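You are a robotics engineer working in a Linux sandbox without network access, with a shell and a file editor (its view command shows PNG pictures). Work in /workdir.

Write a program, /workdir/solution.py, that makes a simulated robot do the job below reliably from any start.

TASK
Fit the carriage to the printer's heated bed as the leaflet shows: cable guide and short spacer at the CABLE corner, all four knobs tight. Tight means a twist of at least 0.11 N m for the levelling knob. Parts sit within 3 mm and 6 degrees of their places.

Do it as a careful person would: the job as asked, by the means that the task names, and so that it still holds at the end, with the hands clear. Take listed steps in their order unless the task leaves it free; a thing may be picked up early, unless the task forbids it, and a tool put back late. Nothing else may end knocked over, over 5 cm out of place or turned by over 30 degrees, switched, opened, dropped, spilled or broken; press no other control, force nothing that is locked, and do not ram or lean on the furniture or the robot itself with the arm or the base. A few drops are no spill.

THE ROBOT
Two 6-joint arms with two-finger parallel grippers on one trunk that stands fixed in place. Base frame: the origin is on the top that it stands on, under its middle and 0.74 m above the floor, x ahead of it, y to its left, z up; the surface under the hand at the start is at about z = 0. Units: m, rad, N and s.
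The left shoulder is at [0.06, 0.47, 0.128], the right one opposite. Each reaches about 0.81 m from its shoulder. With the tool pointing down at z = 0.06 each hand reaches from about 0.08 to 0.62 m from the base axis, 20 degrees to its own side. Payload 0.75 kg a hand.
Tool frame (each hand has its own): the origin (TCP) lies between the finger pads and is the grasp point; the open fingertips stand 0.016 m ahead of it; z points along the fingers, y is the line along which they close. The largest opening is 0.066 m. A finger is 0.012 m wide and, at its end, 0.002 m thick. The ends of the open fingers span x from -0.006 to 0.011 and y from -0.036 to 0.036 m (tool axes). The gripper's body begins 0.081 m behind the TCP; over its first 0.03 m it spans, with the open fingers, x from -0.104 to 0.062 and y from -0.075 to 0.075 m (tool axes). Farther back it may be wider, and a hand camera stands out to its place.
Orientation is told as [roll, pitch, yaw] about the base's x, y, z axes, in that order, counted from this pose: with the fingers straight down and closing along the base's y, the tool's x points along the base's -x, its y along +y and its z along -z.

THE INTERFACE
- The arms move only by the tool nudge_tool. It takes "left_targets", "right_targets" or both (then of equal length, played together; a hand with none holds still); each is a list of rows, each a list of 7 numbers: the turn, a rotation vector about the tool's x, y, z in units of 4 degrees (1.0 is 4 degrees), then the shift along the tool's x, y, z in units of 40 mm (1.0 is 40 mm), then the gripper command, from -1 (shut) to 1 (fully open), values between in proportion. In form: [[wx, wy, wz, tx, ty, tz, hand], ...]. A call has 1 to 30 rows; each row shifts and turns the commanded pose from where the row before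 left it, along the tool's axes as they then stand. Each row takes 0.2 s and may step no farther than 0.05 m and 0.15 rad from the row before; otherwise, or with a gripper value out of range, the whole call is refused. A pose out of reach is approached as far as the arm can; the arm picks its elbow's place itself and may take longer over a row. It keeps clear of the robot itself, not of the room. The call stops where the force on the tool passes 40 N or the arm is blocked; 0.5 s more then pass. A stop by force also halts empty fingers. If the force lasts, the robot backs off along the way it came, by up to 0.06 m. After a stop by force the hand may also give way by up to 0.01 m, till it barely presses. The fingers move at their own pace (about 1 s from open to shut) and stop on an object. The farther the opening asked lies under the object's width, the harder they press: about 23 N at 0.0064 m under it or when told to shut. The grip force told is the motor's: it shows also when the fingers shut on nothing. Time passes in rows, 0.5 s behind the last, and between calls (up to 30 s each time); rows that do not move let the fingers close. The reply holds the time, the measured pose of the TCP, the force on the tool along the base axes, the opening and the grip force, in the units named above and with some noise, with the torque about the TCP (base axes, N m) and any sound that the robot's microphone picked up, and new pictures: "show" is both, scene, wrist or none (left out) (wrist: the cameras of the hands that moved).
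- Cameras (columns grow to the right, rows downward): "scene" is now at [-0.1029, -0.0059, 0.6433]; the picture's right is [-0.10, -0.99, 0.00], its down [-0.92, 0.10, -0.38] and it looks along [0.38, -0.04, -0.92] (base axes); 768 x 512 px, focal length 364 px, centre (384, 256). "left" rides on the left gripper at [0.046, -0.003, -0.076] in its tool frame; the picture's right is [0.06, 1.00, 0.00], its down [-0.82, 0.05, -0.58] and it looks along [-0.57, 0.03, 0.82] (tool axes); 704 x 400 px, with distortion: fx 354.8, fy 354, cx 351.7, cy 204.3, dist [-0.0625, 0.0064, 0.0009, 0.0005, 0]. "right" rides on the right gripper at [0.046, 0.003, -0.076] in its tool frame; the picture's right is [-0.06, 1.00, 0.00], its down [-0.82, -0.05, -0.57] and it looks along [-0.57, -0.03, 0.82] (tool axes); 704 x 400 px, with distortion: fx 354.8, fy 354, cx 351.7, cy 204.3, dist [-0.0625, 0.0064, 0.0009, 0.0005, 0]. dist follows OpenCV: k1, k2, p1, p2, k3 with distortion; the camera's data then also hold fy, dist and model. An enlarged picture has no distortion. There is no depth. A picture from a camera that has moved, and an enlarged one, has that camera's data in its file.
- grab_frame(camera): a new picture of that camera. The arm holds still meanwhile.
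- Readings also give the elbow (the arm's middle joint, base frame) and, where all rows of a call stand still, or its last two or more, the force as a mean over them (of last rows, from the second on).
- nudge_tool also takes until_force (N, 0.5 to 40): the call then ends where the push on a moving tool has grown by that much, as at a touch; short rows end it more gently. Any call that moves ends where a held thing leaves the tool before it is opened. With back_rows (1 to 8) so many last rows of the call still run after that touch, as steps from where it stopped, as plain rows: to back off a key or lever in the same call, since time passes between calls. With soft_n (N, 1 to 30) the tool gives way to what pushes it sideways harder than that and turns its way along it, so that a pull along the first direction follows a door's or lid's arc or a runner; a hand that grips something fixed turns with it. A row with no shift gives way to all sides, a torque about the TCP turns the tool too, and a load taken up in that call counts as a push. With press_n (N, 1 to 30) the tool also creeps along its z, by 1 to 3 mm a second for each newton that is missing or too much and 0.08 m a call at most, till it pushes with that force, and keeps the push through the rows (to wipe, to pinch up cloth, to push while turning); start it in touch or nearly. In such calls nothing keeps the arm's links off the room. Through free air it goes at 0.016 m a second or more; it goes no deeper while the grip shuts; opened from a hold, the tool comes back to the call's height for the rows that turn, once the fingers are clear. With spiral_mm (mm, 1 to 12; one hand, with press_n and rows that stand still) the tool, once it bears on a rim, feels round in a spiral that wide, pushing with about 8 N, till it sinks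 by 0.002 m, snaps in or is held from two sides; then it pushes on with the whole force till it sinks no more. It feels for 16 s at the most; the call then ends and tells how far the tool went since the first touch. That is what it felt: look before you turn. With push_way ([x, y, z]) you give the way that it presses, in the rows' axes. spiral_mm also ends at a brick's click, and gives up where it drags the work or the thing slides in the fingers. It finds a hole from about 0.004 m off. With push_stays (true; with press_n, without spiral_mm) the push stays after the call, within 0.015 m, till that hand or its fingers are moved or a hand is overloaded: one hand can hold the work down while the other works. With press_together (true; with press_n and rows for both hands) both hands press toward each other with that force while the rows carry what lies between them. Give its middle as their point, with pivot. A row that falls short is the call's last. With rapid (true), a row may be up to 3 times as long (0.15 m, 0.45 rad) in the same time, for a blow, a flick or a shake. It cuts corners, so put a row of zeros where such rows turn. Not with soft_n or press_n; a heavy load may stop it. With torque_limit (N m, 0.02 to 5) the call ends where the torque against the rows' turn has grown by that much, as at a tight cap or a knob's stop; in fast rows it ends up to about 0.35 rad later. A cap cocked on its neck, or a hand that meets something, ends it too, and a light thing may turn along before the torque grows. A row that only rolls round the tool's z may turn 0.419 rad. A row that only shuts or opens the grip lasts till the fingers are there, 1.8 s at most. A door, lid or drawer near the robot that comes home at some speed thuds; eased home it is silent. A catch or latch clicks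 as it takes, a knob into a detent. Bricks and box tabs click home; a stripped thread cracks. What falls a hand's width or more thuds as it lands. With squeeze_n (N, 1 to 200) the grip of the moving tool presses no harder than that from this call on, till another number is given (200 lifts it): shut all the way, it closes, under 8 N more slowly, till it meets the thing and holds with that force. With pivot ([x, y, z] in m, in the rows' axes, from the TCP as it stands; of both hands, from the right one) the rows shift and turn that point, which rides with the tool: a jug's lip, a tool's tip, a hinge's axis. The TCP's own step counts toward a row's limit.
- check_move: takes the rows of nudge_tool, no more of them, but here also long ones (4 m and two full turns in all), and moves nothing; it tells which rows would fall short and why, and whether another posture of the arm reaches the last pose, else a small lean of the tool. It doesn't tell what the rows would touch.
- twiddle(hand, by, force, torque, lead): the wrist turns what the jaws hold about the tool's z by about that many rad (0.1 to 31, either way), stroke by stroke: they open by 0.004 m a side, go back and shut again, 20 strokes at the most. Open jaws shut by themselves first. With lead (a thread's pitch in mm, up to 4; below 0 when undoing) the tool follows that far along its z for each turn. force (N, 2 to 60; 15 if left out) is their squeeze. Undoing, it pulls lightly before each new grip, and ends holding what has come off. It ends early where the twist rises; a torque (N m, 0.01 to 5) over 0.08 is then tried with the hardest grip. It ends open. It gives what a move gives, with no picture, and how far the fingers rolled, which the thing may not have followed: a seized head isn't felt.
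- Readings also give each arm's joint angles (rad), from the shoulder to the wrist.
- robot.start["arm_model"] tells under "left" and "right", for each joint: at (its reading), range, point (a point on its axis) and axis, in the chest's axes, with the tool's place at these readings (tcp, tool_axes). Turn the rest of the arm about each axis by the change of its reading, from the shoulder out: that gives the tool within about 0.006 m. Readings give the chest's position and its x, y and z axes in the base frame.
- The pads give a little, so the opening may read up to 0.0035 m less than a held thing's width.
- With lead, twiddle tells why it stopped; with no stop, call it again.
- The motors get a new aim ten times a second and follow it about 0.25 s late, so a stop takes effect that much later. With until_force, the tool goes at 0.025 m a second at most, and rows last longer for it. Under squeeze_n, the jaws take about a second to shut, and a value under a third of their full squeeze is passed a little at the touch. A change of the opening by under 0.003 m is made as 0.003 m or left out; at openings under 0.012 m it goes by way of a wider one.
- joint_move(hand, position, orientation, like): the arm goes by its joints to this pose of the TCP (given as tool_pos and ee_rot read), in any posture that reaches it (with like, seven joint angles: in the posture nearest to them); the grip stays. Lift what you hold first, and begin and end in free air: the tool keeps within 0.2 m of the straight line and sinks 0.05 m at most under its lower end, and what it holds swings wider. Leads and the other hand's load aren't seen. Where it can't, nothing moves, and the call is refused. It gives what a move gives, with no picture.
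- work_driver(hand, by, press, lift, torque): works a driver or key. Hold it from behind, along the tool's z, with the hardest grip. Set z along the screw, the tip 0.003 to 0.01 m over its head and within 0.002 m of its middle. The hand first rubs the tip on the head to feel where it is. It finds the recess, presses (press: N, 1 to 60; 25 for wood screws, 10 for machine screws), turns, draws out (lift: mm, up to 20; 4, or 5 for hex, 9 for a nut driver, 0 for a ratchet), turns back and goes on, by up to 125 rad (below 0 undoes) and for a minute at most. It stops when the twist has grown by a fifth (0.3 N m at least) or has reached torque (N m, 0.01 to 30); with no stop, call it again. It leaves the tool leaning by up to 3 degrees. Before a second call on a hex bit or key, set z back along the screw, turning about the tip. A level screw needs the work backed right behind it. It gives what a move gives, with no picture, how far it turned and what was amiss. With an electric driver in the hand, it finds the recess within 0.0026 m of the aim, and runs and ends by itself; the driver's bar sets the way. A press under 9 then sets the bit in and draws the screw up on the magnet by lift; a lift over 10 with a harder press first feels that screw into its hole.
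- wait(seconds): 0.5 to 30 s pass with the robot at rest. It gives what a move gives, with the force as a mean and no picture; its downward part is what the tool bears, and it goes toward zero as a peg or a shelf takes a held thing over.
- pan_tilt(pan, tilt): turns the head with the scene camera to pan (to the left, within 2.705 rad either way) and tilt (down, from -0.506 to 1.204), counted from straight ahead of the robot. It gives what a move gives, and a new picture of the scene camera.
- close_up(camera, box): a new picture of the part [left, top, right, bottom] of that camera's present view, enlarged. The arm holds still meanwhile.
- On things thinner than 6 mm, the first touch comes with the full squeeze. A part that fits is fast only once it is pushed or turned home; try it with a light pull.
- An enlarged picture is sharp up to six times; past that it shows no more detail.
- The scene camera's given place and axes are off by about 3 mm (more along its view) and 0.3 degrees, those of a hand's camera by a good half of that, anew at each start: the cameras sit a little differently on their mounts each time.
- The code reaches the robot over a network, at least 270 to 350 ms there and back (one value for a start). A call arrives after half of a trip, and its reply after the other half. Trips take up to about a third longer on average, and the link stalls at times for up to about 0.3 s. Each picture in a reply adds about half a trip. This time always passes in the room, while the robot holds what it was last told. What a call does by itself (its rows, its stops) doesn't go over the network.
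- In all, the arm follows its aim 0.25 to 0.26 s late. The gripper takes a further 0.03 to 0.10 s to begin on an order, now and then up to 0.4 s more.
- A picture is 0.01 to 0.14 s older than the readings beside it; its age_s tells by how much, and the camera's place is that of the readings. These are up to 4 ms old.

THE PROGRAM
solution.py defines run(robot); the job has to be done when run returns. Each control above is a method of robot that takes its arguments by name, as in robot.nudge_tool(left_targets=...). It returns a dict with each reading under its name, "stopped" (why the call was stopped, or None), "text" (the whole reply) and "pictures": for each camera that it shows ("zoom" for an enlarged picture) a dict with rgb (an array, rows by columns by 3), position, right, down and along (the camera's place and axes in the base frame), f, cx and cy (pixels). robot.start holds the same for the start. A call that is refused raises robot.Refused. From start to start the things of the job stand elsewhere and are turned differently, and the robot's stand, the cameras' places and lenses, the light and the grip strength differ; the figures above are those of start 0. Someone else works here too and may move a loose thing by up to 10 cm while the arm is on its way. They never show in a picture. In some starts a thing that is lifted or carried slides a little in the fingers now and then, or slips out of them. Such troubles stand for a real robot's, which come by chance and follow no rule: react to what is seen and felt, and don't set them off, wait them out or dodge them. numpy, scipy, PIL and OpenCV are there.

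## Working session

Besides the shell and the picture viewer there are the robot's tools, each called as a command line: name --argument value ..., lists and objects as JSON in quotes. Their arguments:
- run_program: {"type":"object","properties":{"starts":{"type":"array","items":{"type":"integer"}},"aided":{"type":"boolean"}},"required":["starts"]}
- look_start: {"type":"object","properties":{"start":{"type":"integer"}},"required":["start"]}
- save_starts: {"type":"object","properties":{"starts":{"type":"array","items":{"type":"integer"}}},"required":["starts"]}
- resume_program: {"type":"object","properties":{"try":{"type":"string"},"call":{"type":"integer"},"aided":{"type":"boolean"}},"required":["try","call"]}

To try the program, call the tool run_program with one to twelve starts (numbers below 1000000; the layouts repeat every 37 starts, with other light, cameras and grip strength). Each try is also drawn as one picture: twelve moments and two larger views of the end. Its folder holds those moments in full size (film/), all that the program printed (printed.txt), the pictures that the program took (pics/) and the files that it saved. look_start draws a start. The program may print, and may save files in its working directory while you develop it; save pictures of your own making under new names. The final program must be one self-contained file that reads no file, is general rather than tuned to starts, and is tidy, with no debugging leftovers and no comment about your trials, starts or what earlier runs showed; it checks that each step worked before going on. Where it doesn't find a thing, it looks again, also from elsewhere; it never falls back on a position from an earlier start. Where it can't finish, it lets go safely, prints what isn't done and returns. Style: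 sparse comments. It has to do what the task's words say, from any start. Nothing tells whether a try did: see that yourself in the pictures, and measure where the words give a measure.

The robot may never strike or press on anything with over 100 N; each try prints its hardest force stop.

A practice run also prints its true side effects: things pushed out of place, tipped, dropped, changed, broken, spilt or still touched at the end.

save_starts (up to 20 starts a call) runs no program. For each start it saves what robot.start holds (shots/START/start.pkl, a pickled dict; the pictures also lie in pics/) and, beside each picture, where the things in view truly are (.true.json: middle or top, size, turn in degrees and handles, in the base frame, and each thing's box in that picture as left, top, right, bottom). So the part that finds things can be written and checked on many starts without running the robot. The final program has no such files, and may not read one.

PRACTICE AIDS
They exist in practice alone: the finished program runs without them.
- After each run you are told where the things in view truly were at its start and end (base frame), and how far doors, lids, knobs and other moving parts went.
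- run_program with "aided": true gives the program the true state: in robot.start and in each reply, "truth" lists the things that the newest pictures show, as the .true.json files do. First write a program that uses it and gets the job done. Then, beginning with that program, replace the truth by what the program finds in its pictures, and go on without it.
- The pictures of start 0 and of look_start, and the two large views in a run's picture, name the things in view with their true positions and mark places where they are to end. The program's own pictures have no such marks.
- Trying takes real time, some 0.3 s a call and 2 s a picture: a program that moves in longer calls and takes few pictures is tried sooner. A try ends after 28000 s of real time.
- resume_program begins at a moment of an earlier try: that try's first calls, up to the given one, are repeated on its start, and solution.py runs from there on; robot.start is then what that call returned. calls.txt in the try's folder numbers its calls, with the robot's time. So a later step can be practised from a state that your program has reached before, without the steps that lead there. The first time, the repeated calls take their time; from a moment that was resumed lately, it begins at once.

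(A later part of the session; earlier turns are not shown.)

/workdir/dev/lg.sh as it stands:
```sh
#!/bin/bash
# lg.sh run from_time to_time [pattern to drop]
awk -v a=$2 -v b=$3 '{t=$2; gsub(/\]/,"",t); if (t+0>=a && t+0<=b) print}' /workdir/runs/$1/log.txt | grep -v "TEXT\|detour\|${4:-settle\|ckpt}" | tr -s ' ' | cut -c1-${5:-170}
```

run_program --starts '[78,88,112,116,115,43,44,46,48,52,55,57]' --aided false

```text
start 78: the program ran to its end; ended at 1907 s after 913 calls; force stops 0; side effects: none; picture: runs/024_start78/film.png
truly, at the start (base frame, m): heated bed middle [0.325, -0.08, 0.019], turned -90.0 degrees; cable guide middle [0.378, 0.274, 0.016], turned -35.0 degrees; short spacer middle [0.33, 0.24, 0.015], turned -90.0 degrees; long spacer middle [0.33, 0.188, 0.017], turned -90.0 degrees; long spacer middle [0.299, 0.166, 0.017], turned -10.0 degrees; long spacer middle [0.306, 0.044, 0.009], turned 79.0 degrees; bed carriage middle [0.268, -0.334, 0.018], turned 177.0 degrees; levelling knob middle [0.103, 0.227, 0.007], turned -90.0 degrees; levelling knob middle [0.22, 0.184, 0.009], turned 123.0 degrees; levelling knob middle [0.236, 0.097, 0.015], turned -11.0 degrees; levelling knob middle [0.392, 0.12, 0.015], turned -90.0 degrees; spacer board middle [0.33, 0.165, 0.006], turned -90.0 degrees; leaflet middle [0.611, -0.099, 0.133], turned -90.0 degrees; carriage board middle [0.337, -0.366, 0.004], turned -100.0 degrees
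truly, at the end (base frame, m): heated bed middle [0.298, -0.069, 0.019], turned -93.0 degrees; cable guide middle [0.393, 0.001, 0.01], turned -93.0 degrees; long spacer middle [0.37, -0.148, 0.013], turned -153.0 degrees; bed carriage middle [0.297, -0.069, 0.032], turned 87.0 degrees; levelling knob middle [0.227, 0.01, 0.033], turned -101.0 degrees; levelling knob middle [0.219, -0.14, 0.033], turned -22.0 degrees; levelling knob middle [0.369, -0.148, 0.033], turned 11.0 degrees; levelling knob middle [0.377, 0.002, 0.033], turned -72.0 degrees; carriage board middle [0.337, -0.366, 0.004], turned -100.0 degrees; spacer board middle [0.33, 0.166, 0.006], turned -90.0 degrees; model kit box middle [0.62, -0.53, 0.035], turned -96.0 degrees
[141] Looking again: the short spacer is not where it was seen.
[745] Looking again: the knob has shifted in the fingers.
[763] Looking again: the knob is not in the fingers.
[1906] undone []

start 88: the program ran to its end; ended at 1772 s after 904 calls; force stops 0; side effects: none; picture: runs/024_start88/film.png
truly, at the start (base frame, m): heated bed middle [0.324, -0.086, 0.019], turned 169.0 degrees; cable guide middle [0.42, 0.264, 0.016], turned -25.0 degrees; short spacer middle [0.313, 0.243, 0.015], turned 52.0 degrees; long spacer middle [0.333, 0.193, 0.017], turned -90.0 degrees; long spacer middle [0.329, 0.153, 0.017], turned -2.0 degrees; long spacer middle [0.334, 0.089, 0.017], turned -90.0 degrees; bed carriage middle [0.353, -0.38, 0.018], turned -84.0 degrees; levelling knob middle [0.268, 0.245, 0.015], turned -90.0 degrees; levelling knob middle [0.076, 0.118, 0.007], turned 63.0 degrees; levelling knob middle [0.158, 0.076, 0.007], turned -168.0 degrees; levelling knob middle [0.41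, 0.175, 0.015], turned 18.0 degrees; spacer board middle [0.333, 0.17, 0.006], turned -90.0 degrees; leaflet middle [0.582, -0.138, 0.133], turned -87.0 degrees; carriage board middle [0.319, -0.349, 0.004], turned -93.0 degrees
truly, at the end (base frame, m): heated bed middle [0.31, -0.09, 0.019], turned 168.0 degrees; cable guide middle [0.364, -0.195, 0.01], turned 168.0 degrees; short spacer middle [0.367, -0.18, 0.015], turned 40.0 degrees; long spacer middle [0.253, -0.001, 0.013], turned 9.0 degrees; long spacer middle [0.22, -0.147, 0.013], turned -132.0 degrees; bed carriage middle [0.31, -0.089, 0.032], turned -12.0 degrees; levelling knob middle [0.252, -0.001, 0.033], turned -151.0 degrees; levelling knob middle [0.076, 0.118, 0.007], turned 63.0 degrees; levelling knob middle [0.367, -0.179, 0.033], turned 170.0 degrees; levelling knob middle [0.399, -0.033, 0.033], turned 4.0 degrees; carriage board middle [0.377, -0.329, 0.004], turned -93.0 degrees; spacer board middle [0.334, 0.171, 0.006], turned -90.0 degrees; model kit box middle [0.62, -0.53, 0.035], turned -96.0 degrees
[676] Looking again: the knob is not where it was seen.
[1536] Looking again: the right arm is blocked on its way.
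[1566] Looking again: the right arm is blocked on its way.
[1695] Looking again: the bed is not where it was.
[1703] Looking again: the bed is not seen.
[1708] Looking again: the bed is not seen.
[1713] Looking again: the bed is not seen.
[1718] Looking again: the bed is not seen.
[1722] Looking again: the bed is not seen.
[1727] Looking again: the bed is not seen.
[1732] Looking again: the bed is not seen.
[1736] Looking again: the bed is not seen.
[1741] Looking again: the bed is not seen.
[1772] undone ['fit a knob']

start 112: the program ran to its end; ended at 1667 s after 792 calls; force stops 0; side effects: none; picture: runs/024_start112/film.png
truly, at the start (base frame, m): heated bed middle [0.305, 0.029, 0.019], turned -85.0 degrees; cable guide middle [0.378, 0.375, 0.014], turned 75.0 degrees; short spacer middle [0.277, 0.366, 0.015], turned -90.0 degrees; long spacer middle [0.277, 0.314, 0.017], turned -90.0 degrees; long spacer middle [0.259, 0.279, 0.017], turned 6.0 degrees; long spacer middle [0.277, 0.21, 0.017], turned -90.0 degrees; bed carriage middle [0.235, -0.251, 0.018], turned -113.0 degrees; levelling knob middle [0.064, 0.321, 0.007], turned 134.0 degrees; levelling knob middle [0.206, 0.326, 0.015], turned 83.0 degrees; levelling knob middle [0.114, 0.227, 0.007], turned -72.0 degrees; levelling knob middle [0.337, 0.286, 0.015], turned 71.0 degrees; model kit box middle [0.57, -0.43, 0.035], turned -96.0 degrees; spacer board middle [0.277, 0.291, 0.006], turned -90.0 degrees; carriage board middle [0.281, -0.229, 0.004], turned -85.0 degrees
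truly, at the end (base frame, m): heated bed middle [0.297, 0.031, 0.019], turned -87.0 degrees; cable guide middle [0.383, 0.111, 0.01], turned -86.0 degrees; short spacer middle [0.368, 0.11, 0.015], turned 123.0 degrees; long spacer middle [0.376, -0.04, 0.013], turned -19.0 degrees; bed carriage middle [0.297, 0.031, 0.032], turned -87.0 degrees; levelling knob middle [0.368, 0.11, 0.033], turned 33.0 degrees; levelling knob middle [0.227, -0.049, 0.033], turned -53.0 degrees; levelling knob middle [0.376, -0.04, 0.033], turned 104.0 degrees; levelling knob middle [0.218, 0.101, 0.033], turned 22.0 degrees; spacer board middle [0.277, 0.291, 0.006], turned -90.0 degrees; carriage board middle [0.281, -0.229, 0.004], turned -85.0 degrees; model kit box middle [0.57, -0.43, 0.035], turned -96.0 degrees
[1667] undone []

start 116: the program ran to its end; ended at 1565 s after 763 calls; force stops 0; side effects: none; picture: runs/024_start116/film.png
truly, at the start (base frame, m): heated bed middle [0.29, 0.057, 0.019], turned -84.0 degrees; cable guide middle [0.329, 0.446, 0.012], turned -157.0 degrees; short spacer middle [0.295, 0.383, 0.015], turned -157.0 degrees; long spacer middle [0.28, 0.338, 0.017], turned -90.0 degrees; long spacer middle [0.253, 0.299, 0.017], turned -4.0 degrees; long spacer middle [0.268, 0.219, 0.017], turned -163.0 degrees; bed carriage middle [0.256, -0.22, 0.018], turned -77.0 degrees; levelling knob middle [0.215, 0.39, 0.015], turned -90.0 degrees; levelling knob middle [0.185, 0.317, 0.015], turned -169.0 degrees; levelling knob middle [0.111, 0.258, 0.007], turned -59.0 degrees; levelling knob middle [0.322, 0.252, 0.015], turned -93.0 degrees; model kit box middle [0.57, -0.38, 0.035], turned -96.0 degrees; spacer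 board middle [0.28, 0.315, 0.006], turned -90.0 degrees; carriage board middle [0.25, -0.194, 0.004], turned -107.0 degrees
truly, at the end (base frame, m): heated bed middle [0.283, 0.058, 0.019], turned -85.0 degrees; long spacer middle [0.363, -0.011, 0.013], turned -103.0 degrees; bed carriage middle [0.282, 0.058, 0.032], turned 95.0 degrees; levelling knob middle [0.202, 0.126, 0.033], turned -146.0 degrees; levelling knob middle [0.364, -0.011, 0.033], turned 179.0 degrees; levelling knob middle [0.351, 0.139, 0.033], turned -150.0 degrees; levelling knob middle [0.214, -0.023, 0.033], turned 139.0 degrees; spacer board middle [0.28, 0.315, 0.006], turned -90.0 degrees; carriage board middle [0.25, -0.194, 0.004], turned -107.0 degrees; model kit box middle [0.57, -0.38, 0.035], turned -96.0 degrees
[1042] Looking again: the knob is not where it was seen.
[1565] undone []

start 115: the program ran to its end; ended at 1706 s after 870 calls; force stops 0; side effects: none; picture: runs/024_start115/film.png
truly, at the start (base frame, m): heated bed middle [0.325, -0.08, 0.019], turned -90.0 degrees; cable guide middle [0.378, 0.274, 0.016], turned -35.0 degrees; short spacer middle [0.33, 0.24, 0.015], turned -90.0 degrees; long spacer middle [0.33, 0.188, 0.017], turned -90.0 degrees; long spacer middle [0.299, 0.166, 0.017], turned -10.0 degrees; long spacer middle [0.306, 0.044, 0.009], turned 79.0 degrees; bed carriage middle [0.268, -0.334, 0.018], turned 177.0 degrees; levelling knob middle [0.103, 0.227, 0.007], turned -90.0 degrees; levelling knob middle [0.22, 0.184, 0.009], turned 123.0 degrees; levelling knob middle [0.236, 0.097, 0.015], turned -11.0 degrees; levelling knob middle [0.392, 0.12, 0.015], turned -90.0 degrees; spacer board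 middle [0.33, 0.165, 0.006], turned -90.0 degrees; leaflet middle [0.611, -0.099, 0.133], turned -90.0 degrees; carriage board middle [0.337, -0.366, 0.004], turned -100.0 degrees
truly, at the end (base frame, m): heated bed middle [0.301, -0.067, 0.019], turned -91.0 degrees; cable guide middle [0.393, 0.006, 0.01], turned -94.0 degrees; long spacer middle [0.375, -0.142, 0.013], turned 99.0 degrees; bed carriage middle [0.3, -0.066, 0.032], turned 89.0 degrees; levelling knob middle [0.375, -0.143, 0.033], turned 120.0 degrees; levelling knob middle [0.227, 0.009, 0.033], turned 42.0 degrees; levelling knob middle [0.377, 0.007, 0.033], turned -145.0 degrees; levelling knob middle [0.225, -0.141, 0.033], turned -177.0 degrees; carriage board middle [0.337, -0.366, 0.004], turned -100.0 degrees; spacer board middle [0.327, 0.163, 0.006], turned -91.0 degrees; model kit box middle [0.62, -0.53, 0.035], turned -96.0 degrees
[59] Looking again: the cable guide is not where it was seen.
[1706] undone []

start 43: the program ran to its end; ended at 1575 s after 793 calls; force stops 0; side effects: none; picture: runs/024_start43/film.png
truly, at the start (base frame, m): heated bed middle [0.284, -0.047, 0.019], turned -92.0 degrees; cable guide middle [0.353, 0.306, 0.016], turned 5.0 degrees; short spacer middle [0.302, 0.315, 0.015], turned 77.0 degrees; long spacer middle [0.274, 0.247, 0.017], turned -89.0 degrees; long spacer middle [0.253, 0.184, 0.017], turned -89.0 degrees; long spacer middle [0.287, 0.122, 0.017], turned -160.0 degrees; bed carriage middle [0.294, -0.295, 0.018], turned -104.0 degrees; levelling knob middle [0.208, 0.297, 0.015], turned -89.0 degrees; levelling knob middle [0.116, 0.217, 0.007], turned 8.0 degrees; levelling knob middle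 [0.224, 0.121, 0.015], turned -136.0 degrees; levelling knob middle [0.337, 0.18, 0.015], turned -89.0 degrees; leaflet middle [0.566, 0.005, 0.133], turned -92.0 degrees; spacer board middle [0.274, 0.224, 0.006], turned -89.0 degrees; carriage board middle [0.256, -0.296, 0.004], turned -98.0 degrees
truly, at the end (base frame, m): heated bed middle [0.278, -0.046, 0.019], turned -93.0 degrees; cable guide middle [0.373, 0.024, 0.01], turned -92.0 degrees; long spacer middle [0.35, -0.125, 0.013], turned -61.0 degrees; bed carriage middle [0.278, -0.046, 0.032], turned -93.0 degrees; levelling knob middle [0.207, 0.032, 0.033], turned -143.0 degrees; levelling knob middle [0.349, -0.125, 0.033], turned 38.0 degrees; levelling knob middle [0.357, 0.025, 0.033], turned 90.0 degrees; levelling knob middle [0.2, -0.118, 0.033], turned 148.0 degrees; carriage board middle [0.256, -0.296, 0.004], turned -98.0 degrees; spacer board middle [0.274, 0.224, 0.006], turned -89.0 degrees; model kit box middle [0.57, -0.48, 0.035], turned -96.0 degrees
[1575] undone []

start 44: the program ran to its end; ended at 1795 s after 884 calls; force stops 0; side effects: none; picture: runs/024_start44/film.png
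truly, at the start (base frame, m): heated bed middle [0.277, -0.035, 0.019], turned -89.0 degrees; cable guide middle [0.373, 0.347, 0.011], turned -140.0 degrees; short spacer middle [0.23, 0.303, 0.015], turned 147.0 degrees; long spacer middle [0.28, 0.238, 0.017], turned -90.0 degrees; long spacer middle [0.28, 0.186, 0.017], turned -90.0 degrees; long spacer middle [0.306, 0.096, 0.009], turned 45.0 degrees; bed carriage middle [0.267, -0.311, 0.018], turned -20.0 degrees; levelling knob middle [0.123, 0.298, 0.007], turned -136.0 degrees; levelling knob middle [0.215, 0.215, 0.015], turned -90.0 degrees; levelling knob middle [0.166, 0.131, 0.008], turned -70.0 degrees; levelling knob middle [0.342, 0.17, 0.015], turned -90.0 degrees; spacer board middle [0.28, 0.215, 0.006], turned -90.0 degrees; leaflet middle [0.556, 0.022, 0.133], turned -90.0 degrees; carriage board middle [0.28, -0.304, 0.004], turned -85.0 degrees
truly, at the end (base frame, m): heated bed middle [0.27, -0.033, 0.019], turned -90.0 degrees; cable guide middle [0.361, 0.041, 0.01], turned -90.0 degrees; bed carriage middle [0.27, -0.032, 0.032], turned -91.0 degrees; levelling knob middle [0.195, -0.107, 0.033], turned 107.0 degrees; levelling knob middle [0.345, -0.109, 0.033], turned -102.0 degrees; levelling knob middle [0.346, 0.041, 0.033], turned -97.0 degrees; levelling knob middle [0.196, 0.043, 0.033], turned -131.0 degrees; carriage board middle [0.28, -0.304, 0.004], turned -85.0 degrees; spacer board middle [0.28, 0.215, 0.006], turned -90.0 degrees; model kit box middle [0.57, -0.48, 0.035], turned -96.0 degrees
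[623] Looking again: the knob has shifted in the fingers.
[640] Looking again: the knob is not in the fingers.
[918] Looking again: the knob is not in the fingers.
[1795] undone []

start 46: the program ran to its end; ended at 1799 s after 870 calls; force stops 0; side effects: none; picture: runs/024_start46/film.png
truly, at the start (base frame, m): heated bed middle [0.308, -0.026, 0.019], turned -88.0 degrees; cable guide middle [0.378, 0.28, 0.016], turned 138.0 degrees; short spacer middle [0.28, 0.29, 0.015], turned -90.0 degrees; long spacer middle [0.28, 0.238, 0.017], turned -90.0 degrees; long spacer middle [0.28, 0.203, 0.017], turned 108.0 degrees; long spacer middle [0.248, 0.164, 0.017], turned -178.0 degrees; bed carriage middle [0.311, -0.334, 0.018], turned 17.0 degrees; levelling knob middle [0.097, 0.25, 0.007], turned -173.0 degrees; levelling knob middle [0.167, 0.218, 0.008], turned 66.0 degrees; levelling knob middle [0.091, 0.151, 0.007], turned 22.0 degrees; levelling knob middle [0.342, 0.17, 0.015], turned -90.0 degrees; leaflet middle [0.56, 0.027, 0.133], turned -86.0 degrees; spacer board middle [0.28, 0.215, 0.006], turned -90.0 degrees; carriage board middle [0.259, -0.308, 0.004], turned -79.0 degrees
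truly, at the end (base frame, m): heated bed middle [0.297, -0.023, 0.019], turned -89.0 degrees; cable guide middle [0.386, 0.054, 0.01], turned -89.0 degrees; long spacer middle [0.372, -0.096, 0.013], turned -156.0 degrees; bed carriage middle [0.296, -0.022, 0.032], turned -89.0 degrees; levelling knob middle [0.22, 0.051, 0.033], turned -178.0 degrees; levelling knob middle [0.223, -0.099, 0.033], turned -131.0 degrees; levelling knob middle [0.373, -0.097, 0.033], turned 179.0 degrees; levelling knob middle [0.37, 0.053, 0.033], turned 128.0 degrees; carriage board middle [0.259, -0.308, 0.004], turned -79.0 degrees; spacer board middle [0.28, 0.215, 0.006], turned -90.0 degrees; model kit box middle [0.57, -0.48, 0.035], turned -96.0 degrees
[1799] undone []

start 48: the program ran to its end; ended at 1507 s after 783 calls; force stops 0; side effects: none; picture: runs/024_start48/film.png
truly, at the start (base frame, m): heated bed middle [0.274, -0.044, 0.019], turned -90.0 degrees; cable guide middle [0.363, 0.271, 0.018], turned -100.0 degrees; short spacer middle [0.307, 0.318, 0.015], turned -37.0 degrees; long spacer middle [0.274, 0.247, 0.017], turned 170.0 degrees; long spacer middle [0.318, 0.206, 0.017], turned 179.0 degrees; long spacer middle [0.255, 0.126, 0.017], turned -50.0 degrees; bed carriage middle [0.218, -0.301, 0.018], turned 148.0 degrees; levelling knob middle [0.238, 0.299, 0.015], turned -100.0 degrees; levelling knob middle [0.195, 0.23, 0.015], turned -75.0 degrees; levelling knob middle [0.168, 0.144, 0.012], turned -172.0 degrees; levelling knob middle [0.374, 0.146, 0.015], turned 154.0 degrees; leaflet middle [0.551, 0.081, 0.133], turned -86.0 degrees; spacer board middle [0.288, 0.214, 0.006], turned -100.0 degrees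; carriage board middle [0.266, -0.285, 0.004], turned -88.0 degrees
truly, at the end (base frame, m): heated bed middle [0.265, -0.042, 0.019], turned -93.0 degrees; cable guide middle [0.359, 0.029, 0.01], turned -93.0 degrees; long spacer middle [0.336, -0.12, 0.013], turned -159.0 degrees; bed carriage middle [0.265, -0.041, 0.032], turned 87.0 degrees; levelling knob middle [0.336, -0.121, 0.033], turned -129.0 degrees; levelling knob middle [0.193, 0.036, 0.033], turned -104.0 degrees; levelling knob middle [0.343, 0.029, 0.033], turned -157.0 degrees; levelling knob middle [0.186, -0.114, 0.033], turned 29.0 degrees; carriage board middle [0.266, -0.285, 0.004], turned -88.0 degrees; spacer board middle [0.288, 0.214, 0.006], turned -100.0 degrees; model kit box middle [0.57, -0.48, 0.035], turned -96.0 degrees
[1507] undone []

start 52: the program ran to its end; ended at 1587 s after 761 calls; force stops 0; side effects: none; picture: runs/024_start52/film.png
truly, at the start (base frame, m): heated bed middle [0.216, 0.001, 0.019], turned -87.0 degrees; cable guide middle [0.323, 0.316, 0.016], turned 36.0 degrees; short spacer middle [0.26, 0.354, 0.015], turned 76.0 degrees; long spacer middle [0.26, 0.303, 0.017], turned -134.0 degrees; long spacer middle [0.208, 0.272, 0.017], turned 43.0 degrees; long spacer middle [0.218, 0.16, 0.017], turned -130.0 degrees; bed carriage middle [0.194, -0.263, 0.018], turned 16.0 degrees; levelling knob middle [0.16, 0.329, 0.015], turned 1.0 degrees; levelling knob middle [-0.004, 0.262, 0.007], turned -19.0 degrees; levelling knob middle [0.148, 0.241, 0.015], turned -174.0 degrees; levelling knob middle [0.292, 0.22, 0.015], turned -90.0 degrees; leaflet middle [0.49, 0.072, 0.133], turned -82.0 degrees; spacer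 board middle [0.23, 0.265, 0.006], turned -90.0 degrees; carriage board middle [0.21, -0.241, 0.004], turned -79.0 degrees
truly, at the end (base frame, m): heated bed middle [0.208, 0.002, 0.019], turned -88.0 degrees; cable guide middle [0.297, 0.079, 0.01], turned -89.0 degrees; bed carriage middle [0.208, 0.003, 0.032], turned -88.0 degrees; levelling knob middle [0.131, 0.075, 0.033], turned -19.0 degrees; levelling knob middle [0.286, -0.07, 0.033], turned 28.0 degrees; levelling knob middle [0.136, -0.075, 0.033], turned 76.0 degrees; levelling knob middle [0.281, 0.079, 0.033], turned 129.0 degrees; spacer board middle [0.23, 0.265, 0.006], turned -90.0 degrees; model kit box middle [0.52, -0.43, 0.035], turned -96.0 degrees; carriage board middle [0.21, -0.241, 0.004], turned -79.0 degrees
[1586] undone []

start 55: the program ran to its end; ended at 1709 s after 879 calls; force stops 0; side effects: none; picture: runs/024_start55/film.png
truly, at the start (base frame, m): heated bed middle [0.349, 0.011, 0.019], turned -92.0 degrees; cable guide middle [0.41, 0.364, 0.016], turned -143.0 degrees; short spacer middle [0.37, 0.303, 0.015], turned 176.0 degrees; long spacer middle [0.292, 0.286, 0.017], turned 133.0 degrees; long spacer middle [0.339, 0.228, 0.017], turned 11.0 degrees; long spacer middle [0.361, 0.159, 0.017], turned -153.0 degrees; bed carriage middle [0.305, -0.266, 0.018], turned 148.0 degrees; levelling knob middle [0.265, 0.34, 0.015], turned -90.0 degrees; levelling knob middle [0.09, 0.265, 0.007], turned 178.0 degrees; levelling knob middle [0.24, 0.195, 0.015], turned 67.0 degrees; levelling knob middle [0.423, 0.2, 0.015], turned -21.0 degrees; spacer board middle [0.33, 0.265, 0.006], turned -90.0 degrees; carriage board middle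 [0.314, -0.241, 0.004], turned -96.0 degrees; leaflet middle [0.578, -0.053, 0.133], turned -91.0 degrees
truly, at the end (base frame, m): heated bed middle [0.341, 0.013, 0.019], turned -93.0 degrees; long spacer middle [0.411, -0.066, 0.013], turned 137.0 degrees; long spacer middle [0.261, -0.058, 0.013], turned -129.0 degrees; bed carriage middle [0.34, 0.013, 0.032], turned 86.0 degrees; levelling knob middle [0.27, 0.092, 0.033], turned -161.0 degrees; levelling knob middle [0.411, -0.066, 0.033], turned -127.0 degrees; levelling knob middle [0.42, 0.083, 0.033], turned -77.0 degrees; levelling knob middle [0.261, -0.057, 0.033], turned 75.0 degrees; spacer board middle [0.33, 0.265, 0.006], turned -90.0 degrees; carriage board middle [0.314, -0.241, 0.004], turned -96.0 degrees; model kit box middle [0.62, -0.43, 0.035], turned -96.0 degrees
[162] Looking again: the short spacer is not where it was seen.
[1709] undone []

start 57: the program ran to its end; ended at 1538 s after 760 calls; force stops 0; side effects: none; picture: runs/024_start57/film.png
truly, at the start (base frame, m): heated bed middle [0.222, 0.012, 0.019], turned -90.0 degrees; cable guide middle [0.275, 0.308, 0.018], turned 132.0 degrees; short spacer middle [0.23, 0.34, 0.015], turned -90.0 degrees; long spacer middle [0.23, 0.288, 0.017], turned -90.0 degrees; long spacer middle [0.214, 0.235, 0.017], turned 81.0 degrees; long spacer middle [0.23, 0.184, 0.017], turned -90.0 degrees; bed carriage middle [0.19, -0.258, 0.018], turned 176.0 degrees; levelling knob middle [0.176, 0.347, 0.015], turned -138.0 degrees; levelling knob middle [0.069, 0.286, 0.007], turned 111.0 degrees; levelling knob middle [0.092, 0.18, 0.007], turned -95.0 degrees; levelling knob middle [0.292, 0.22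, 0.015], turned -90.0 degrees; model kit box middle [0.52, -0.43, 0.035], turned -96.0 degrees; spacer board middle [0.23, 0.265, 0.006], turned -90.0 degrees; carriage board middle [0.201, -0.233, 0.004], turned -103.0 degrees
truly, at the end (base frame, m): heated bed middle [0.215, 0.012, 0.019], turned -92.0 degrees; long spacer middle [0.288, -0.065, 0.013], turned -67.0 degrees; bed carriage middle [0.215, 0.012, 0.032], turned 88.0 degrees; levelling knob middle [0.142, 0.089, 0.033], turned -163.0 degrees; levelling knob middle [0.288, -0.065, 0.033], turned 111.0 degrees; levelling knob middle [0.139, -0.061, 0.033], turned 176.0 degrees; levelling knob middle [0.292, 0.085, 0.033], turned 127.0 degrees; spacer board middle [0.23, 0.265, 0.006], turned -90.0 degrees; model kit box middle [0.52, -0.43, 0.035], turned -96.0 degrees; carriage board middle [0.202, -0.233, 0.004], turned -103.0 degrees
[1022] Looking again: the knob is not where it was seen.
[1538] undone []
```

```bash
cd /workdir && sh dev/lg.sh 024_start88 1500 1720 'settle\|slide\|snug' 200 | head -120
```

```text
[756 1505] STOPPED stopped in row 4 (right hand): the torque grew by the amount asked; the commanded pose is now the measured one :: lead [ 2.22 -21.47 -6.05 0.32 0.59 4071.64]
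[761 1514] rolled to -1.56 turned 38.4 twist 0.248 w 0.0378 F [0.1 0.2 0.3]
[766 1521] ckpt 9 False call 766
[768 1527] spot knob 1.01 [ 77.87 121.72 0.26] tilt 0.6 moved [ 3.84 4.12 -8.74]
[768 1527] knob by right cost 6.37 lean 0.30 direct False
[769 1533] STOPPED None :: lead [ 32.68 -111.45 191.91 3.88 -195.94 63.29]
[771 1536] TROUBLE the right arm is blocked on its way
[777 1548] bed [ 0.31 -0.09 -0. 0.01 -0. 2.92] [0.33 0.91 0.97 0. 0.78]
[779 1548] knob at [0.07 0.12 0.02] 1.04
[782 1558] spot knob 1.02 [ 77.32 120.75 1.01] tilt 0.5 moved [ 3.36 2.5 -8. ]
[782 1558] knob by right cost 6.70 lean 0.30 direct False
[783 1562] STOPPED None :: lead [ 18.13 -1.17 89.09 -1.4 -91.14 -9.46]
[785 1566] TROUBLE the right arm is blocked on its way
[790 1576] bed [ 0.31 -0.09 -0. 0.01 -0. 2.92] [0.33 0.91 0.97 0. 0.77]
[792 1576] knob at [0.07 0.12 0.02] 1.03
[797 1579] knob at [ 0.57 -0.43 0.02] 0.58
[805 1592] knob at [ 0.26 -0.02 0.02] 0.77
[805 1592] knob at [ 0.38 -0.22 0.02] 0.70
[807 1596] knob at [ 0.42 -0.04 0.02] 0.84
[815 1621] knob at [ 0.38 -0.17 0.02] 0.79
[817 1626] knob at [0.25 0.02 0.02] 0.81
[819 1630] knob at [ 0.42 -0.03 0.02] 1.01
[822 1640] spot knob 0.92 [400.71 -31.56 28.18] tilt 0.5 moved [-14.88 -1.89 19.18]
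[822 1640] knob by right cost 0.33 lean 0.00 direct True
[826 1651] spot knob 0.80 [399.82 -31.96 27.96] tilt 0.5 moved [-0.63 -0.46 0.03]
[826 1651] pick miss [ 0.46 -0.21 15.94]
[830 1657] gripped 0.0383 held [ 2.87 0. 13.96] tilt 0.4
[832 1660] sight held 0.74 moved [ 1.1 0.08 -1.87] [ 0.2 -2.05 -0. ] width 0.0383
[835 1666] sight held 0.80 moved [-2.82 -0.36 2.09] [ 0.33 -10.64 3.09] width 0.0381
[836 1666] sight bed 1 0 [0. 0.01 0.16 0. 0.18] moved [0.17 2.03 1.07] [-0.23 0.21 -0.11]
[839 1672] sight held 0.66 moved [ 0.52 -0.06 -0.31] [ 0.21 -1.53 0.08] width 0.0378
[840 1672] sight bed 1 0 [0. 0. 0.19 0. 0.11] moved [4.79 0.82 5.31] [-0.11 0.06 0.29]
[843 1678] sight held 0.68 moved [-0.4 0.01 0.16] [ 0.08 -1.41 -0.01] width 0.0378
[844 1678] sight bed 1 0 [0. 0. 0.24 0. 0.09] moved [0.37 3.1 0.05] [-0.08 0.09 -0.32]
[847 1683] sight held 0.88 moved [-7.84 0.37 -2.37] [ -0.9 -11.92 -0.5 ] width 0.0378
[848 1683] sight bed 1 0 [0. 0. 0.25 0. 0.11] moved [ 4.29 -0.7 0.86] [-0.02 0.05 0.08]
[851 1690] sight held 0.64 moved [-0.39 -0.13 1.95] [ 0.08 -0.1 0.04] width 0.0376
[852 1690] sight bed 1 0 [0. 0. 0.25 0. 0.13] moved [-0.02 -2.56 -7.26] [ 0.09 -0.1 0.34]
[855 1695] sight held 0.55 moved [ 8.02 -0.15 0.21] [ 0.58 31.1 0.45] width 0.0376
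[856 1695] sight bed 1 0 [0. 0. 0.26 0. 0.14] moved [-1.62 -2.28 -5.15] [0.15 0.12 0.46]
[856 1695] TROUBLE the bed is not where it was
[861 1703] bed [ 0.06 -0.47 -0. 0.03 -0.02 2.98] [0.12 0.09 0.24 0. 0.07]
[861 1703] TROUBLE the bed is not seen
[865 1708] bed [ 0.06 -0.47 -0. 0.02 -0.01 2.98] [0.13 0.08 0.21 0. 0.08]
[865 1708] TROUBLE the bed is not seen
[869 1713] bed [ 0.07 -0.47 -0. 0.03 -0. 2.97] [0.14 0.08 0.18 0. 0.07]
[869 1713] TROUBLE the bed is not seen
[873 1718] bed [ 0.06 -0.47 0. 0.03 -0.02 2.94] [0.11 0.06 0.21 0. 0.07]
[873 1718] TROUBLE the bed is not seen
```

View /workdir/runs/024_start88/film.png

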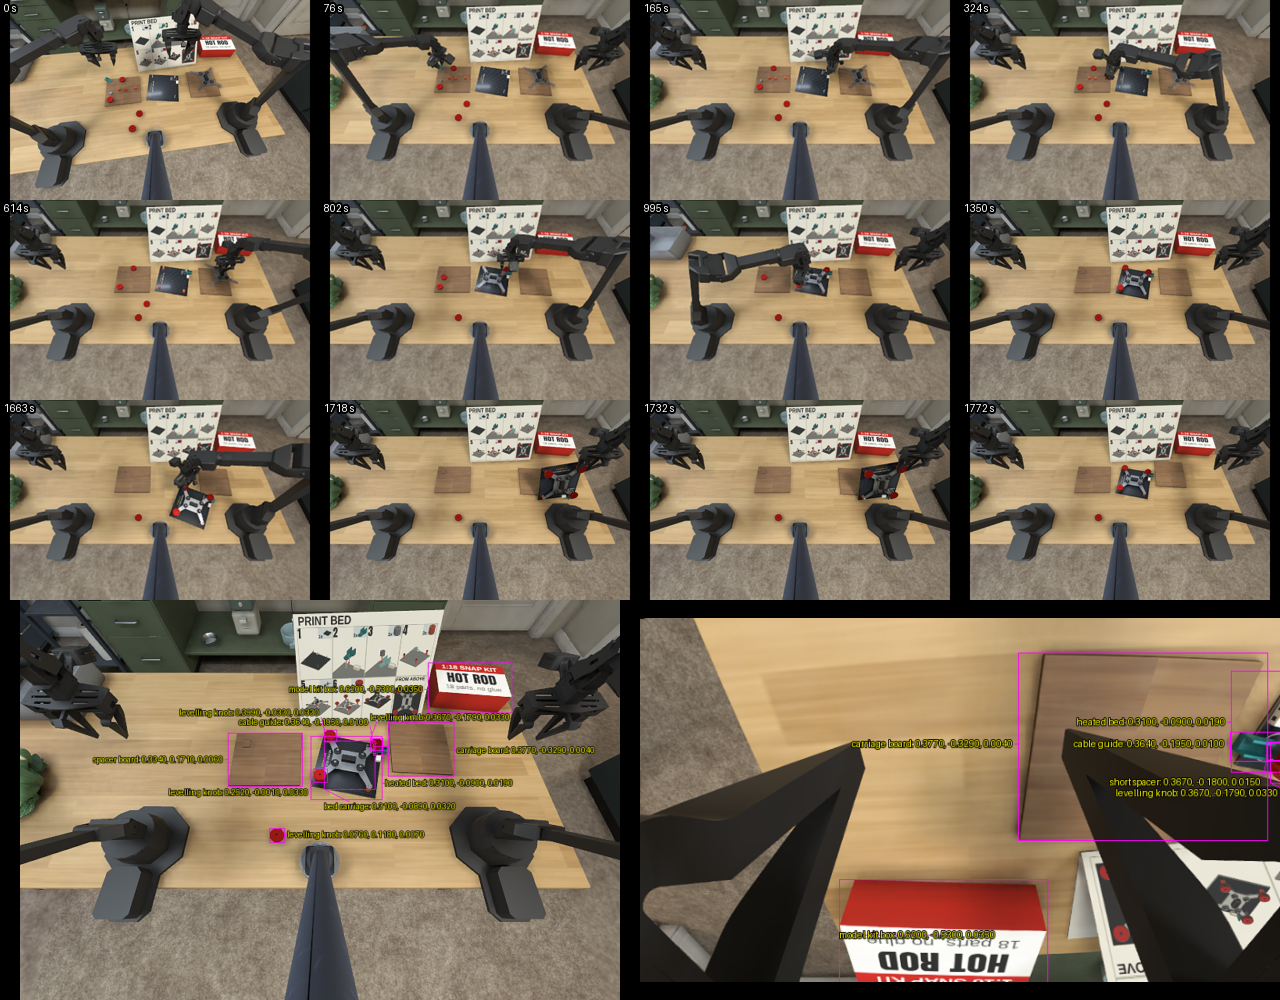

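```bash
cd /workdir && grep -n "TEXT\|STOPPED\|detour" runs/024_start88/log.txt | awk -F'[ \\]]' '$2>1515 && $2<1570' | cut -c1-420; grep -E "^(76[5-9]|77[0-2]|78[0-5]) " runs/024_start88/moves.txt | cut -c1-250; sed -n 766,786p runs/024_start88/calls.txt | cut -c1-220; cat dev/knobstats.py | head -30
```

```text
578:[767 1527]    TEXT right hand out of reach, approached as far as the arm can: row 22 (row 22: the arm would meet the robot's body; short by 0.008 m and 0.052 rad)
581:[769 1533]    STOPPED None :: lead [  32.68 -111.45  191.91    3.88 -195.94   63.29]
585:[781 1558]    TEXT right hand out of reach, approached as far as the arm can: row 1 (row 1: the arm would meet the robot's body; short by 0.011 m and 0.0 rad)
588:[783 1562]    STOPPED None :: lead [ 18.13  -1.17  89.09  -1.4  -91.14  -9.46]
765 1520.0 right p [400.09 -32.08  97.83] q [ 0.92  0.82  0.73 -0.05  1.65 -1.55] lead [ -0.41 -18.01  -9.23   1.9    0.18  -0.23] F [-11.9, -15.2, -5.7] M [0.15, -0.23, 0.0] w 0.0658 
767 1526.9 right p [ 68.61 108.36  86.67] q [ 1.67  0.95  0.56 -0.37  1.67  0.78] lead [ 39.14 -40.26  97.1  -17.33 -84.63 156.47] F [3.5, -25.9, -4.0] M [0.25, 0.13, 0.13] w 0.0658 
771 1536.1 right p [104.38 106.97  74.17] q [ 1.42  0.95  0.59  0.21  1.64 -1.18] lead [  0.19  -9.78 -31.42   3.42  14.55   5.98] F [-2.8, -20.4, -3.9] M [0.3, -0.13, -0.04] w 0.0658 
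781 1557.8 right p [ 60.84 100.92  91.56] q [ 1.69  0.78  0.86 -0.36  1.46  1.04] lead [ 19.22   6.52  74.49 -12.31 -80.77  36.51] F [1.6, -12.9, 0.5] M [-0.28, 0.05, -0.07] w 0.0658 
785 1565.5 right p [103.76 112.16 114.39] q [1.41 0.95 0.46 0.24 1.72 1.8 ] lead [  0.15   2.46 -33.92   5.12  15.74   5.97] F [-3.7, -24.5, -4.1] M [0.27, -0.15, -0.05] w 0.0658 
766 1521.4 s wait
767 1526.9 s nudge_tool
768 1527.3 s close_up
769 1532.6 s nudge_tool
770 1533.6 s joint_move
771 1536.1 s nudge_tool
772 1537.1 s joint_move
773 1538.2 s joint_move
774 1545.1 s nudge_tool
775 1546.4 s nudge_tool
776 1547.7 s pan_tilt
777 1548.7 s close_up
778 1549.3 s close_up
779 1549.8 s close_up
780 1556.8 s nudge_tool
781 1557.8 s nudge_tool
782 1558.1 s close_up
783 1562.0 s nudge_tool
784 1563.1 s joint_move
785 1565.5 s nudge_tool
786 1566.5 s joint_move
exec(open('/workdir/dev/lib.py').read())
import re,collections
rows=[]
for run in sorted(os.listdir('/workdir/runs')):
    if not run.startswith(tuple(sys.argv[1].split(','))): continue
    try: pics,fits=loadrun(run)
    except Exception: continue
    side=None; n=0; agreed=None
    for l in open(f'/workdir/runs/{run}/log.txt'):
        m=re.search(r'knob by (left|right)',l)
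        if m: side=m[1][0].upper(); n=0
        m=re.search(r'sight bed 1 1 \[(.*?)\]',l)
        if m: agreed=np.array(m[1].split(),float)
        m=re.match(r'\[(\d+) (\d+)\]\s+entry knob short (\S+) at \[(.*?)\]',l)
        if m and float(m[3])<9:
            call=int(m[1]); n+=1
            b=[f for f in fits if f[0]<call and f[1]=='bed'][-1]; h=[f for f in fits if f[0]<call and f[1]=='held'][-1]
            B=b[2]@b[4]; K=h[2]@h[5][1]; k=np.argmin([norm(at(B,s)[:2]-K[:2,3]) for s in SCREWS])
            fwd=unit(h[2][:3,2]*[1,1,0]); inward=unit((B[:3,3]-at(B,SCREWS[k]))*[1,1,0])
            ang=np.degrees(np.arctan2(np.cross(fwd,inward)[2],fwd@inward))
            o=K[:3,:3]@np.r_[np.array(m[4].split(),float)[:2],0]
            sh=np.array([.06,.47 if side=='L' else -.47]); 
            rows.append((run,side,k,n,ang,float(m[3]),o@fwd,o@np.cross(EZ,fwd),norm(K[:2,3]-sh),agreed))
pickle.dump(rows,open('/tmp/rows.pkl','wb'))
G=collections.defaultdict(list)
for r in rows: G[r[1],r[2],int(round(abs(r[4])/90))*90].append(r)
for key in sorted(G):
    g=G[key]; ok=[r for r in g if r[5]<2.5]; first=[r for r in g if r[3]==1]
    e=np.array([r[6:8] for r in ok]) if ok else np.zeros((1,2))
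    print(key,'n',len(g),'first ok',sum(r[5]<2.5 for r in first),'/',len(first),'err fwd,left',e.mean(0).round(2),e.std(0).round(2),'d',np.round([min(r[8] for r in g),max(r[8] for r in g)],2),np.mean([r[9] for r in g],0).round(2))
```

```bash
cd /workdir && for r in runs/024_*; do echo "$r $(grep -c 'entry' $r/log.txt) entries; misses: $(grep 'entry' $r/log.txt | awk '{for(i=1;i<=NF;i++) if($i=="short" && $(i+1)+0==$(i+1)) {s=$(i+1)}; if (s>2.4) printf "%s:%s ", $4, s}')"; grep ' by ' $r/log.txt | grep cost | awk '{printf "%s%s:%s%s ", substr($3,1,2), substr($(NF-6),1,1), $(NF-4), ($NF=="True"?"":"R")}'; echo; done
```

```text
runs/024_start112 10 entries; misses: 
cal:3.33 shl:0.01 lol:3.01R lor:0.22 lol:0.06 lol:0.00 car:1.11 knl:6.85R knl:0.02 knl:0.01 knl:0.01 knl:3.41R knr:0.12 
runs/024_start115 11 entries; misses: cable:24.5 
cal:6.13 shl:3.00R shr:0.18 lor:0.99 lol:3.04R lor:0.22 lol:0.00 car:1.09 knl:0.00 knl:3.01R knr:0.11 knl:0.50 knl:3.48R knr:0.14 
runs/024_start116 10 entries; misses: 
cal:3.19 shl:0.03 lol:3.00R lor:0.08 lol:0.00 lol:0.01 car:1.90 knl:0.38 knl:0.00 knl:0.05 knl:3.00R knr:0.06 
runs/024_start43 10 entries; misses: 
cal:2.80 shl:0.00 lol:3.00R lor:0.08 lor:2.51 lol:0.00 car:1.10 knl:0.00 knl:3.01R knr:0.08 knl:0.01 knl:3.45R knr:0.03 
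runs/024_start44 11 entries; misses: knob:6.2 
cal:3.90 shl:0.00 lol:3.00R lor:0.21 lor:2.60 lol:0.01 car:1.08 knl:0.01 knl:0.82 knl:3.00R knl:3.57R knr:0.21 knl:0.01 knl:3.00R knr:0.08 
runs/024_start46 11 entries; misses: knob:6.6 
cal:4.39 shl:0.00 lol:3.00R lor:0.13 lol:3.01R lor:0.03 lol:0.00 car:1.12 knl:0.01 knl:3.50R knr:0.50 knl:0.50 knl:3.53R knr:0.51 
runs/024_start48 10 entries; misses: 
cal:2.71 shl:0.01 lol:3.00R lor:0.13 lor:1.85 lol:0.00 car:1.07 knl:0.47 knl:3.00R knr:0.00 knl:0.00 knl:3.00R knr:0.07 
runs/024_start52 10 entries; misses: 
cal:5.73 shl:0.00 lol:3.00R lor:0.15 lol:0.00 lol:0.01 car:1.10 knl:0.00 knl:0.00 knl:1.15 knl:3.44R knr:0.15 
runs/024_start55 10 entries; misses: 
cal:4.28 shl:0.00 shl:0.76 lol:3.01R lor:0.19 lol:3.00R lor:0.12 lol:0.00 car:1.07 knl:0.00 knl:3.05R knr:0.39 knl:0.01 knl:3.23R knr:0.47 
runs/024_start57 10 entries; misses: short:5.9 
cal:2.82 shl:0.00 lol:3.00R lor:0.14 lol:0.00 lol:0.00 car:1.09 knl:0.00 knl:0.37 knl:0.07 knl:3.27R knr:0.02 
runs/024_start78 10 entries; misses: 
cal:6.45 shl:3.05R shl:3.25R shr:0.31 lor:0.91 lol:3.05R lor:0.12 lol:0.01 car:1.10 knl:0.01 knl:0.16 knl:3.52R knr:0.09 knl:0.47 knl:3.01R knr:0.05 
runs/024_start88 9 entries; misses: 
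cal:5.75R car:2.74 shl:3.11R shr:0.20 lor:1.86 lol:0.01 lol:3.00R lor:0.13 car:1.03 knl:3.02R knr:0.69 knl:0.01 knl:3.00R knr:0.14 knr:6.37R knr:6.70R knr:0.33 
```

```bash
cd /workdir && echo 78; sh dev/lg.sh 024_start78 715 800 'settle\|slide\|snug' 170; echo 44; sh dev/lg.sh 024_start44 595 680 'settle\|slide\|snug' 170;  sh dev/lg.sh 024_start44 880 950 'settle\|slide\|snug' 170; grep -c "out of reach" runs/024*/log.txt | tr '\n' ' '
```

```text
78
[377 718] bed [ 0.3 -0.07 -0. -0.01 0. -1.58] [0.97 0.76 0.98 0. 0.77]
[379 718] knob at [0.24 0.1 0.02] 1.07
[379 718] knob at [0.39 0.12 0.02] 1.07
[379 718] knob at [0.1 0.22 0.02] 1.06
[379 718] knob at [0.22 0.18 0.02] 1.06
[380 722] ckpt 6 False call 380
[382 726] spot knob 1.02 [236.96 96.11 10.57] tilt 0.4 moved [ 2.49 -0.57 1.57]
[382 726] knob by left cost 0.01 lean 0.00 direct True
[387 735] spot knob 0.86 [236.86 95.98 9.33] tilt 0.2 moved [-0.08 -0.07 -1.2 ]
[387 735] pick miss [ 0.94 0.42 19.16]
[391 743] gripped 0.0377 held [ 2.98 0. 13.41] tilt 0.2
[393 745] sight held 0.16 moved [-1.23 0.23 0.82] [-0.02 0.08 -0. ] width 0.0389
[393 745] TROUBLE the knob has shifted in the fingers
[398 754] bed [ 0.3 -0.07 -0. -0.01 0. -1.58] [0.97 0.77 0.98 0. 0.77]
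[400 754] knob at [0.23 0.1 0.02] 1.07
[400 754] knob at [0.39 0.12 0.02] 1.07
[400 754] knob at [0.1 0.22 0.02] 1.06
[400 754] knob at [0.22 0.18 0.02] 1.06
[400 754] rest 1.01 of 12 [-0.07 0. 0. ]
[401 763] TROUBLE the knob is not in the fingers
[407 774] bed [ 0.3 -0.07 -0. -0.01 0. -1.58] [0.97 0.76 0.98 0. 0.77]
[409 774] knob at [0.23 0.1 0.02] 1.07
[409 774] knob at [0.39 0.12 0.02] 1.07
[409 774] knob at [0.1 0.22 0.02] 1.06
[409 774] knob at [0.22 0.18 0.02] 1.06
[412 782] spot knob 1.02 [392.68 117.96 10.22] tilt 0.1 moved [ 3.3 -0.87 1.22]
[412 782] knob by left cost 0.16 lean 0.00 direct True
44
[318 597] sight bed 1 1 [0.9 0.86 0.96 0. 0.88] moved [ 0.17 -0.38 -0.35] [-0.09 0.02 -0.06]
[319 597] placed carriage 0.89 off [-0.11 0.47 -0.57] [-0.22 -0.03 0.03]
[320 599] ckpt 6 False call 320
[323 608] spot knob 1.01 [339.39 168.01 10.21] tilt 0.4 moved [-1.8 -3.03 1.21]
[323 608] knob by left cost 0.01 lean 0.00 direct True
[327 614] spot knob 0.83 [339.67 167.68 9.04] tilt 0.3 moved [ 0.29 -0.26 -1.18]
[327 614] pick miss [ 0.65 -0.62 18.28]
[331 621] gripped 0.0382 held [ 3.07 0. 15.62] tilt 0.2
[333 623] sight held 0.27 moved [-1.58 -0.3 0.93] [ 0.44 -0.24 0. ] width 0.0391
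[333 623] TROUBLE the knob has shifted in the fingers
[338 631] bed [ 0.27 -0.03 0. -0. -0. -1.56] [0.97 0.91 0.98 0. 0.79]
[340 631] knob at [0.16 0.13 0.02] 1.06
[340 631] knob at [0.34 0.17 0.02] 1.07
[340 631] knob at [0.12 0.3 0.02] 1.06
[340 631] knob at [0.22 0.22 0.02] 1.07
[340 631] rest 0.77 of 9 [-0.07 0. 0. ]
[341 640] TROUBLE the knob is not in the fingers
[347 650] bed [ 0.27 -0.03 0. -0. -0. -1.56] [0.97 0.92 0.98 0. 0.79]
[349 650] knob at [0.16 0.13 0.02] 1.06
[349 650] knob at [0.34 0.17 0.02] 1.07
[349 650] knob at [0.12 0.3 0.02] 1.05
[349 650] knob at [0.22 0.22 0.02] 1.06
[353 663] spot knob 1.00 [164.22 127.57 3.66] tilt 12.3 moved [ 1.39 -3.92 -5.5 ]
[353 663] knob by left cost 0.82 lean 0.00 direct True
[459 887] rolled to -1.13 turned 38.8 twist 0.271 w 0.0379 F [-5. 7.1 0.8]
[464 895] ckpt 7 False call 464
[466 899] spot knob 0.94 [212.23 211.35 11.92] tilt 0.2 moved [-2.05 -5.59 2.92]
[466 899] knob by left cost 3.00 lean 0.00 direct False
[471 908] spot knob 0.83 [212.52 212.04 9.33] tilt 0.3 moved [ 0.31 0.64 -2.71]
[471 908] pick miss [ 0.34 -0.22 18.56]
[475 915] gripped 0.0389 held [ 4.12 0. 15.21] tilt 0.0
[476 917] STOPPED stopped in row 5 (left hand): the held thing left the tool; the commanded pose is now the measured one :: lead [ 1.39 -41.53 -15.88 -2.16 21.49 6.44]
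[477 918] TROUBLE the knob is not in the fingers
[483 927] bed [ 0.27 -0.03 0. -0.01 -0. -1.55] [0.96 0.92 0.98 0. 0.78]
[485 927] knob at [0.34 0.17 0.02] 1.07
[485 927] knob at [0.12 0.3 0.02] 1.05
[485 927] knob at [0.21 0.21 0.02] 1.06
[488 937] spot knob 0.99 [120.36 295.51 2.54] tilt 0.5 moved [ 0.7 -1.54 -6.46]
[488 937] knob by left cost 3.57 lean 0.00 direct False
runs/024_start112/log.txt:0 runs/024_start115/log.txt:0 runs/024_start116/log.txt:0 runs/024_start43/log.txt:0 runs/024_start44/log.txt:0 runs/024_start46/log.txt:0 runs/024_start48/log.txt:0 runs/024_start52/log.txt:0 runs/024_start55/log.txt:0 runs/024_start57/log.txt:0 runs/024_start78/log.txt:0 runs/024_start88/log.txt:2 
```

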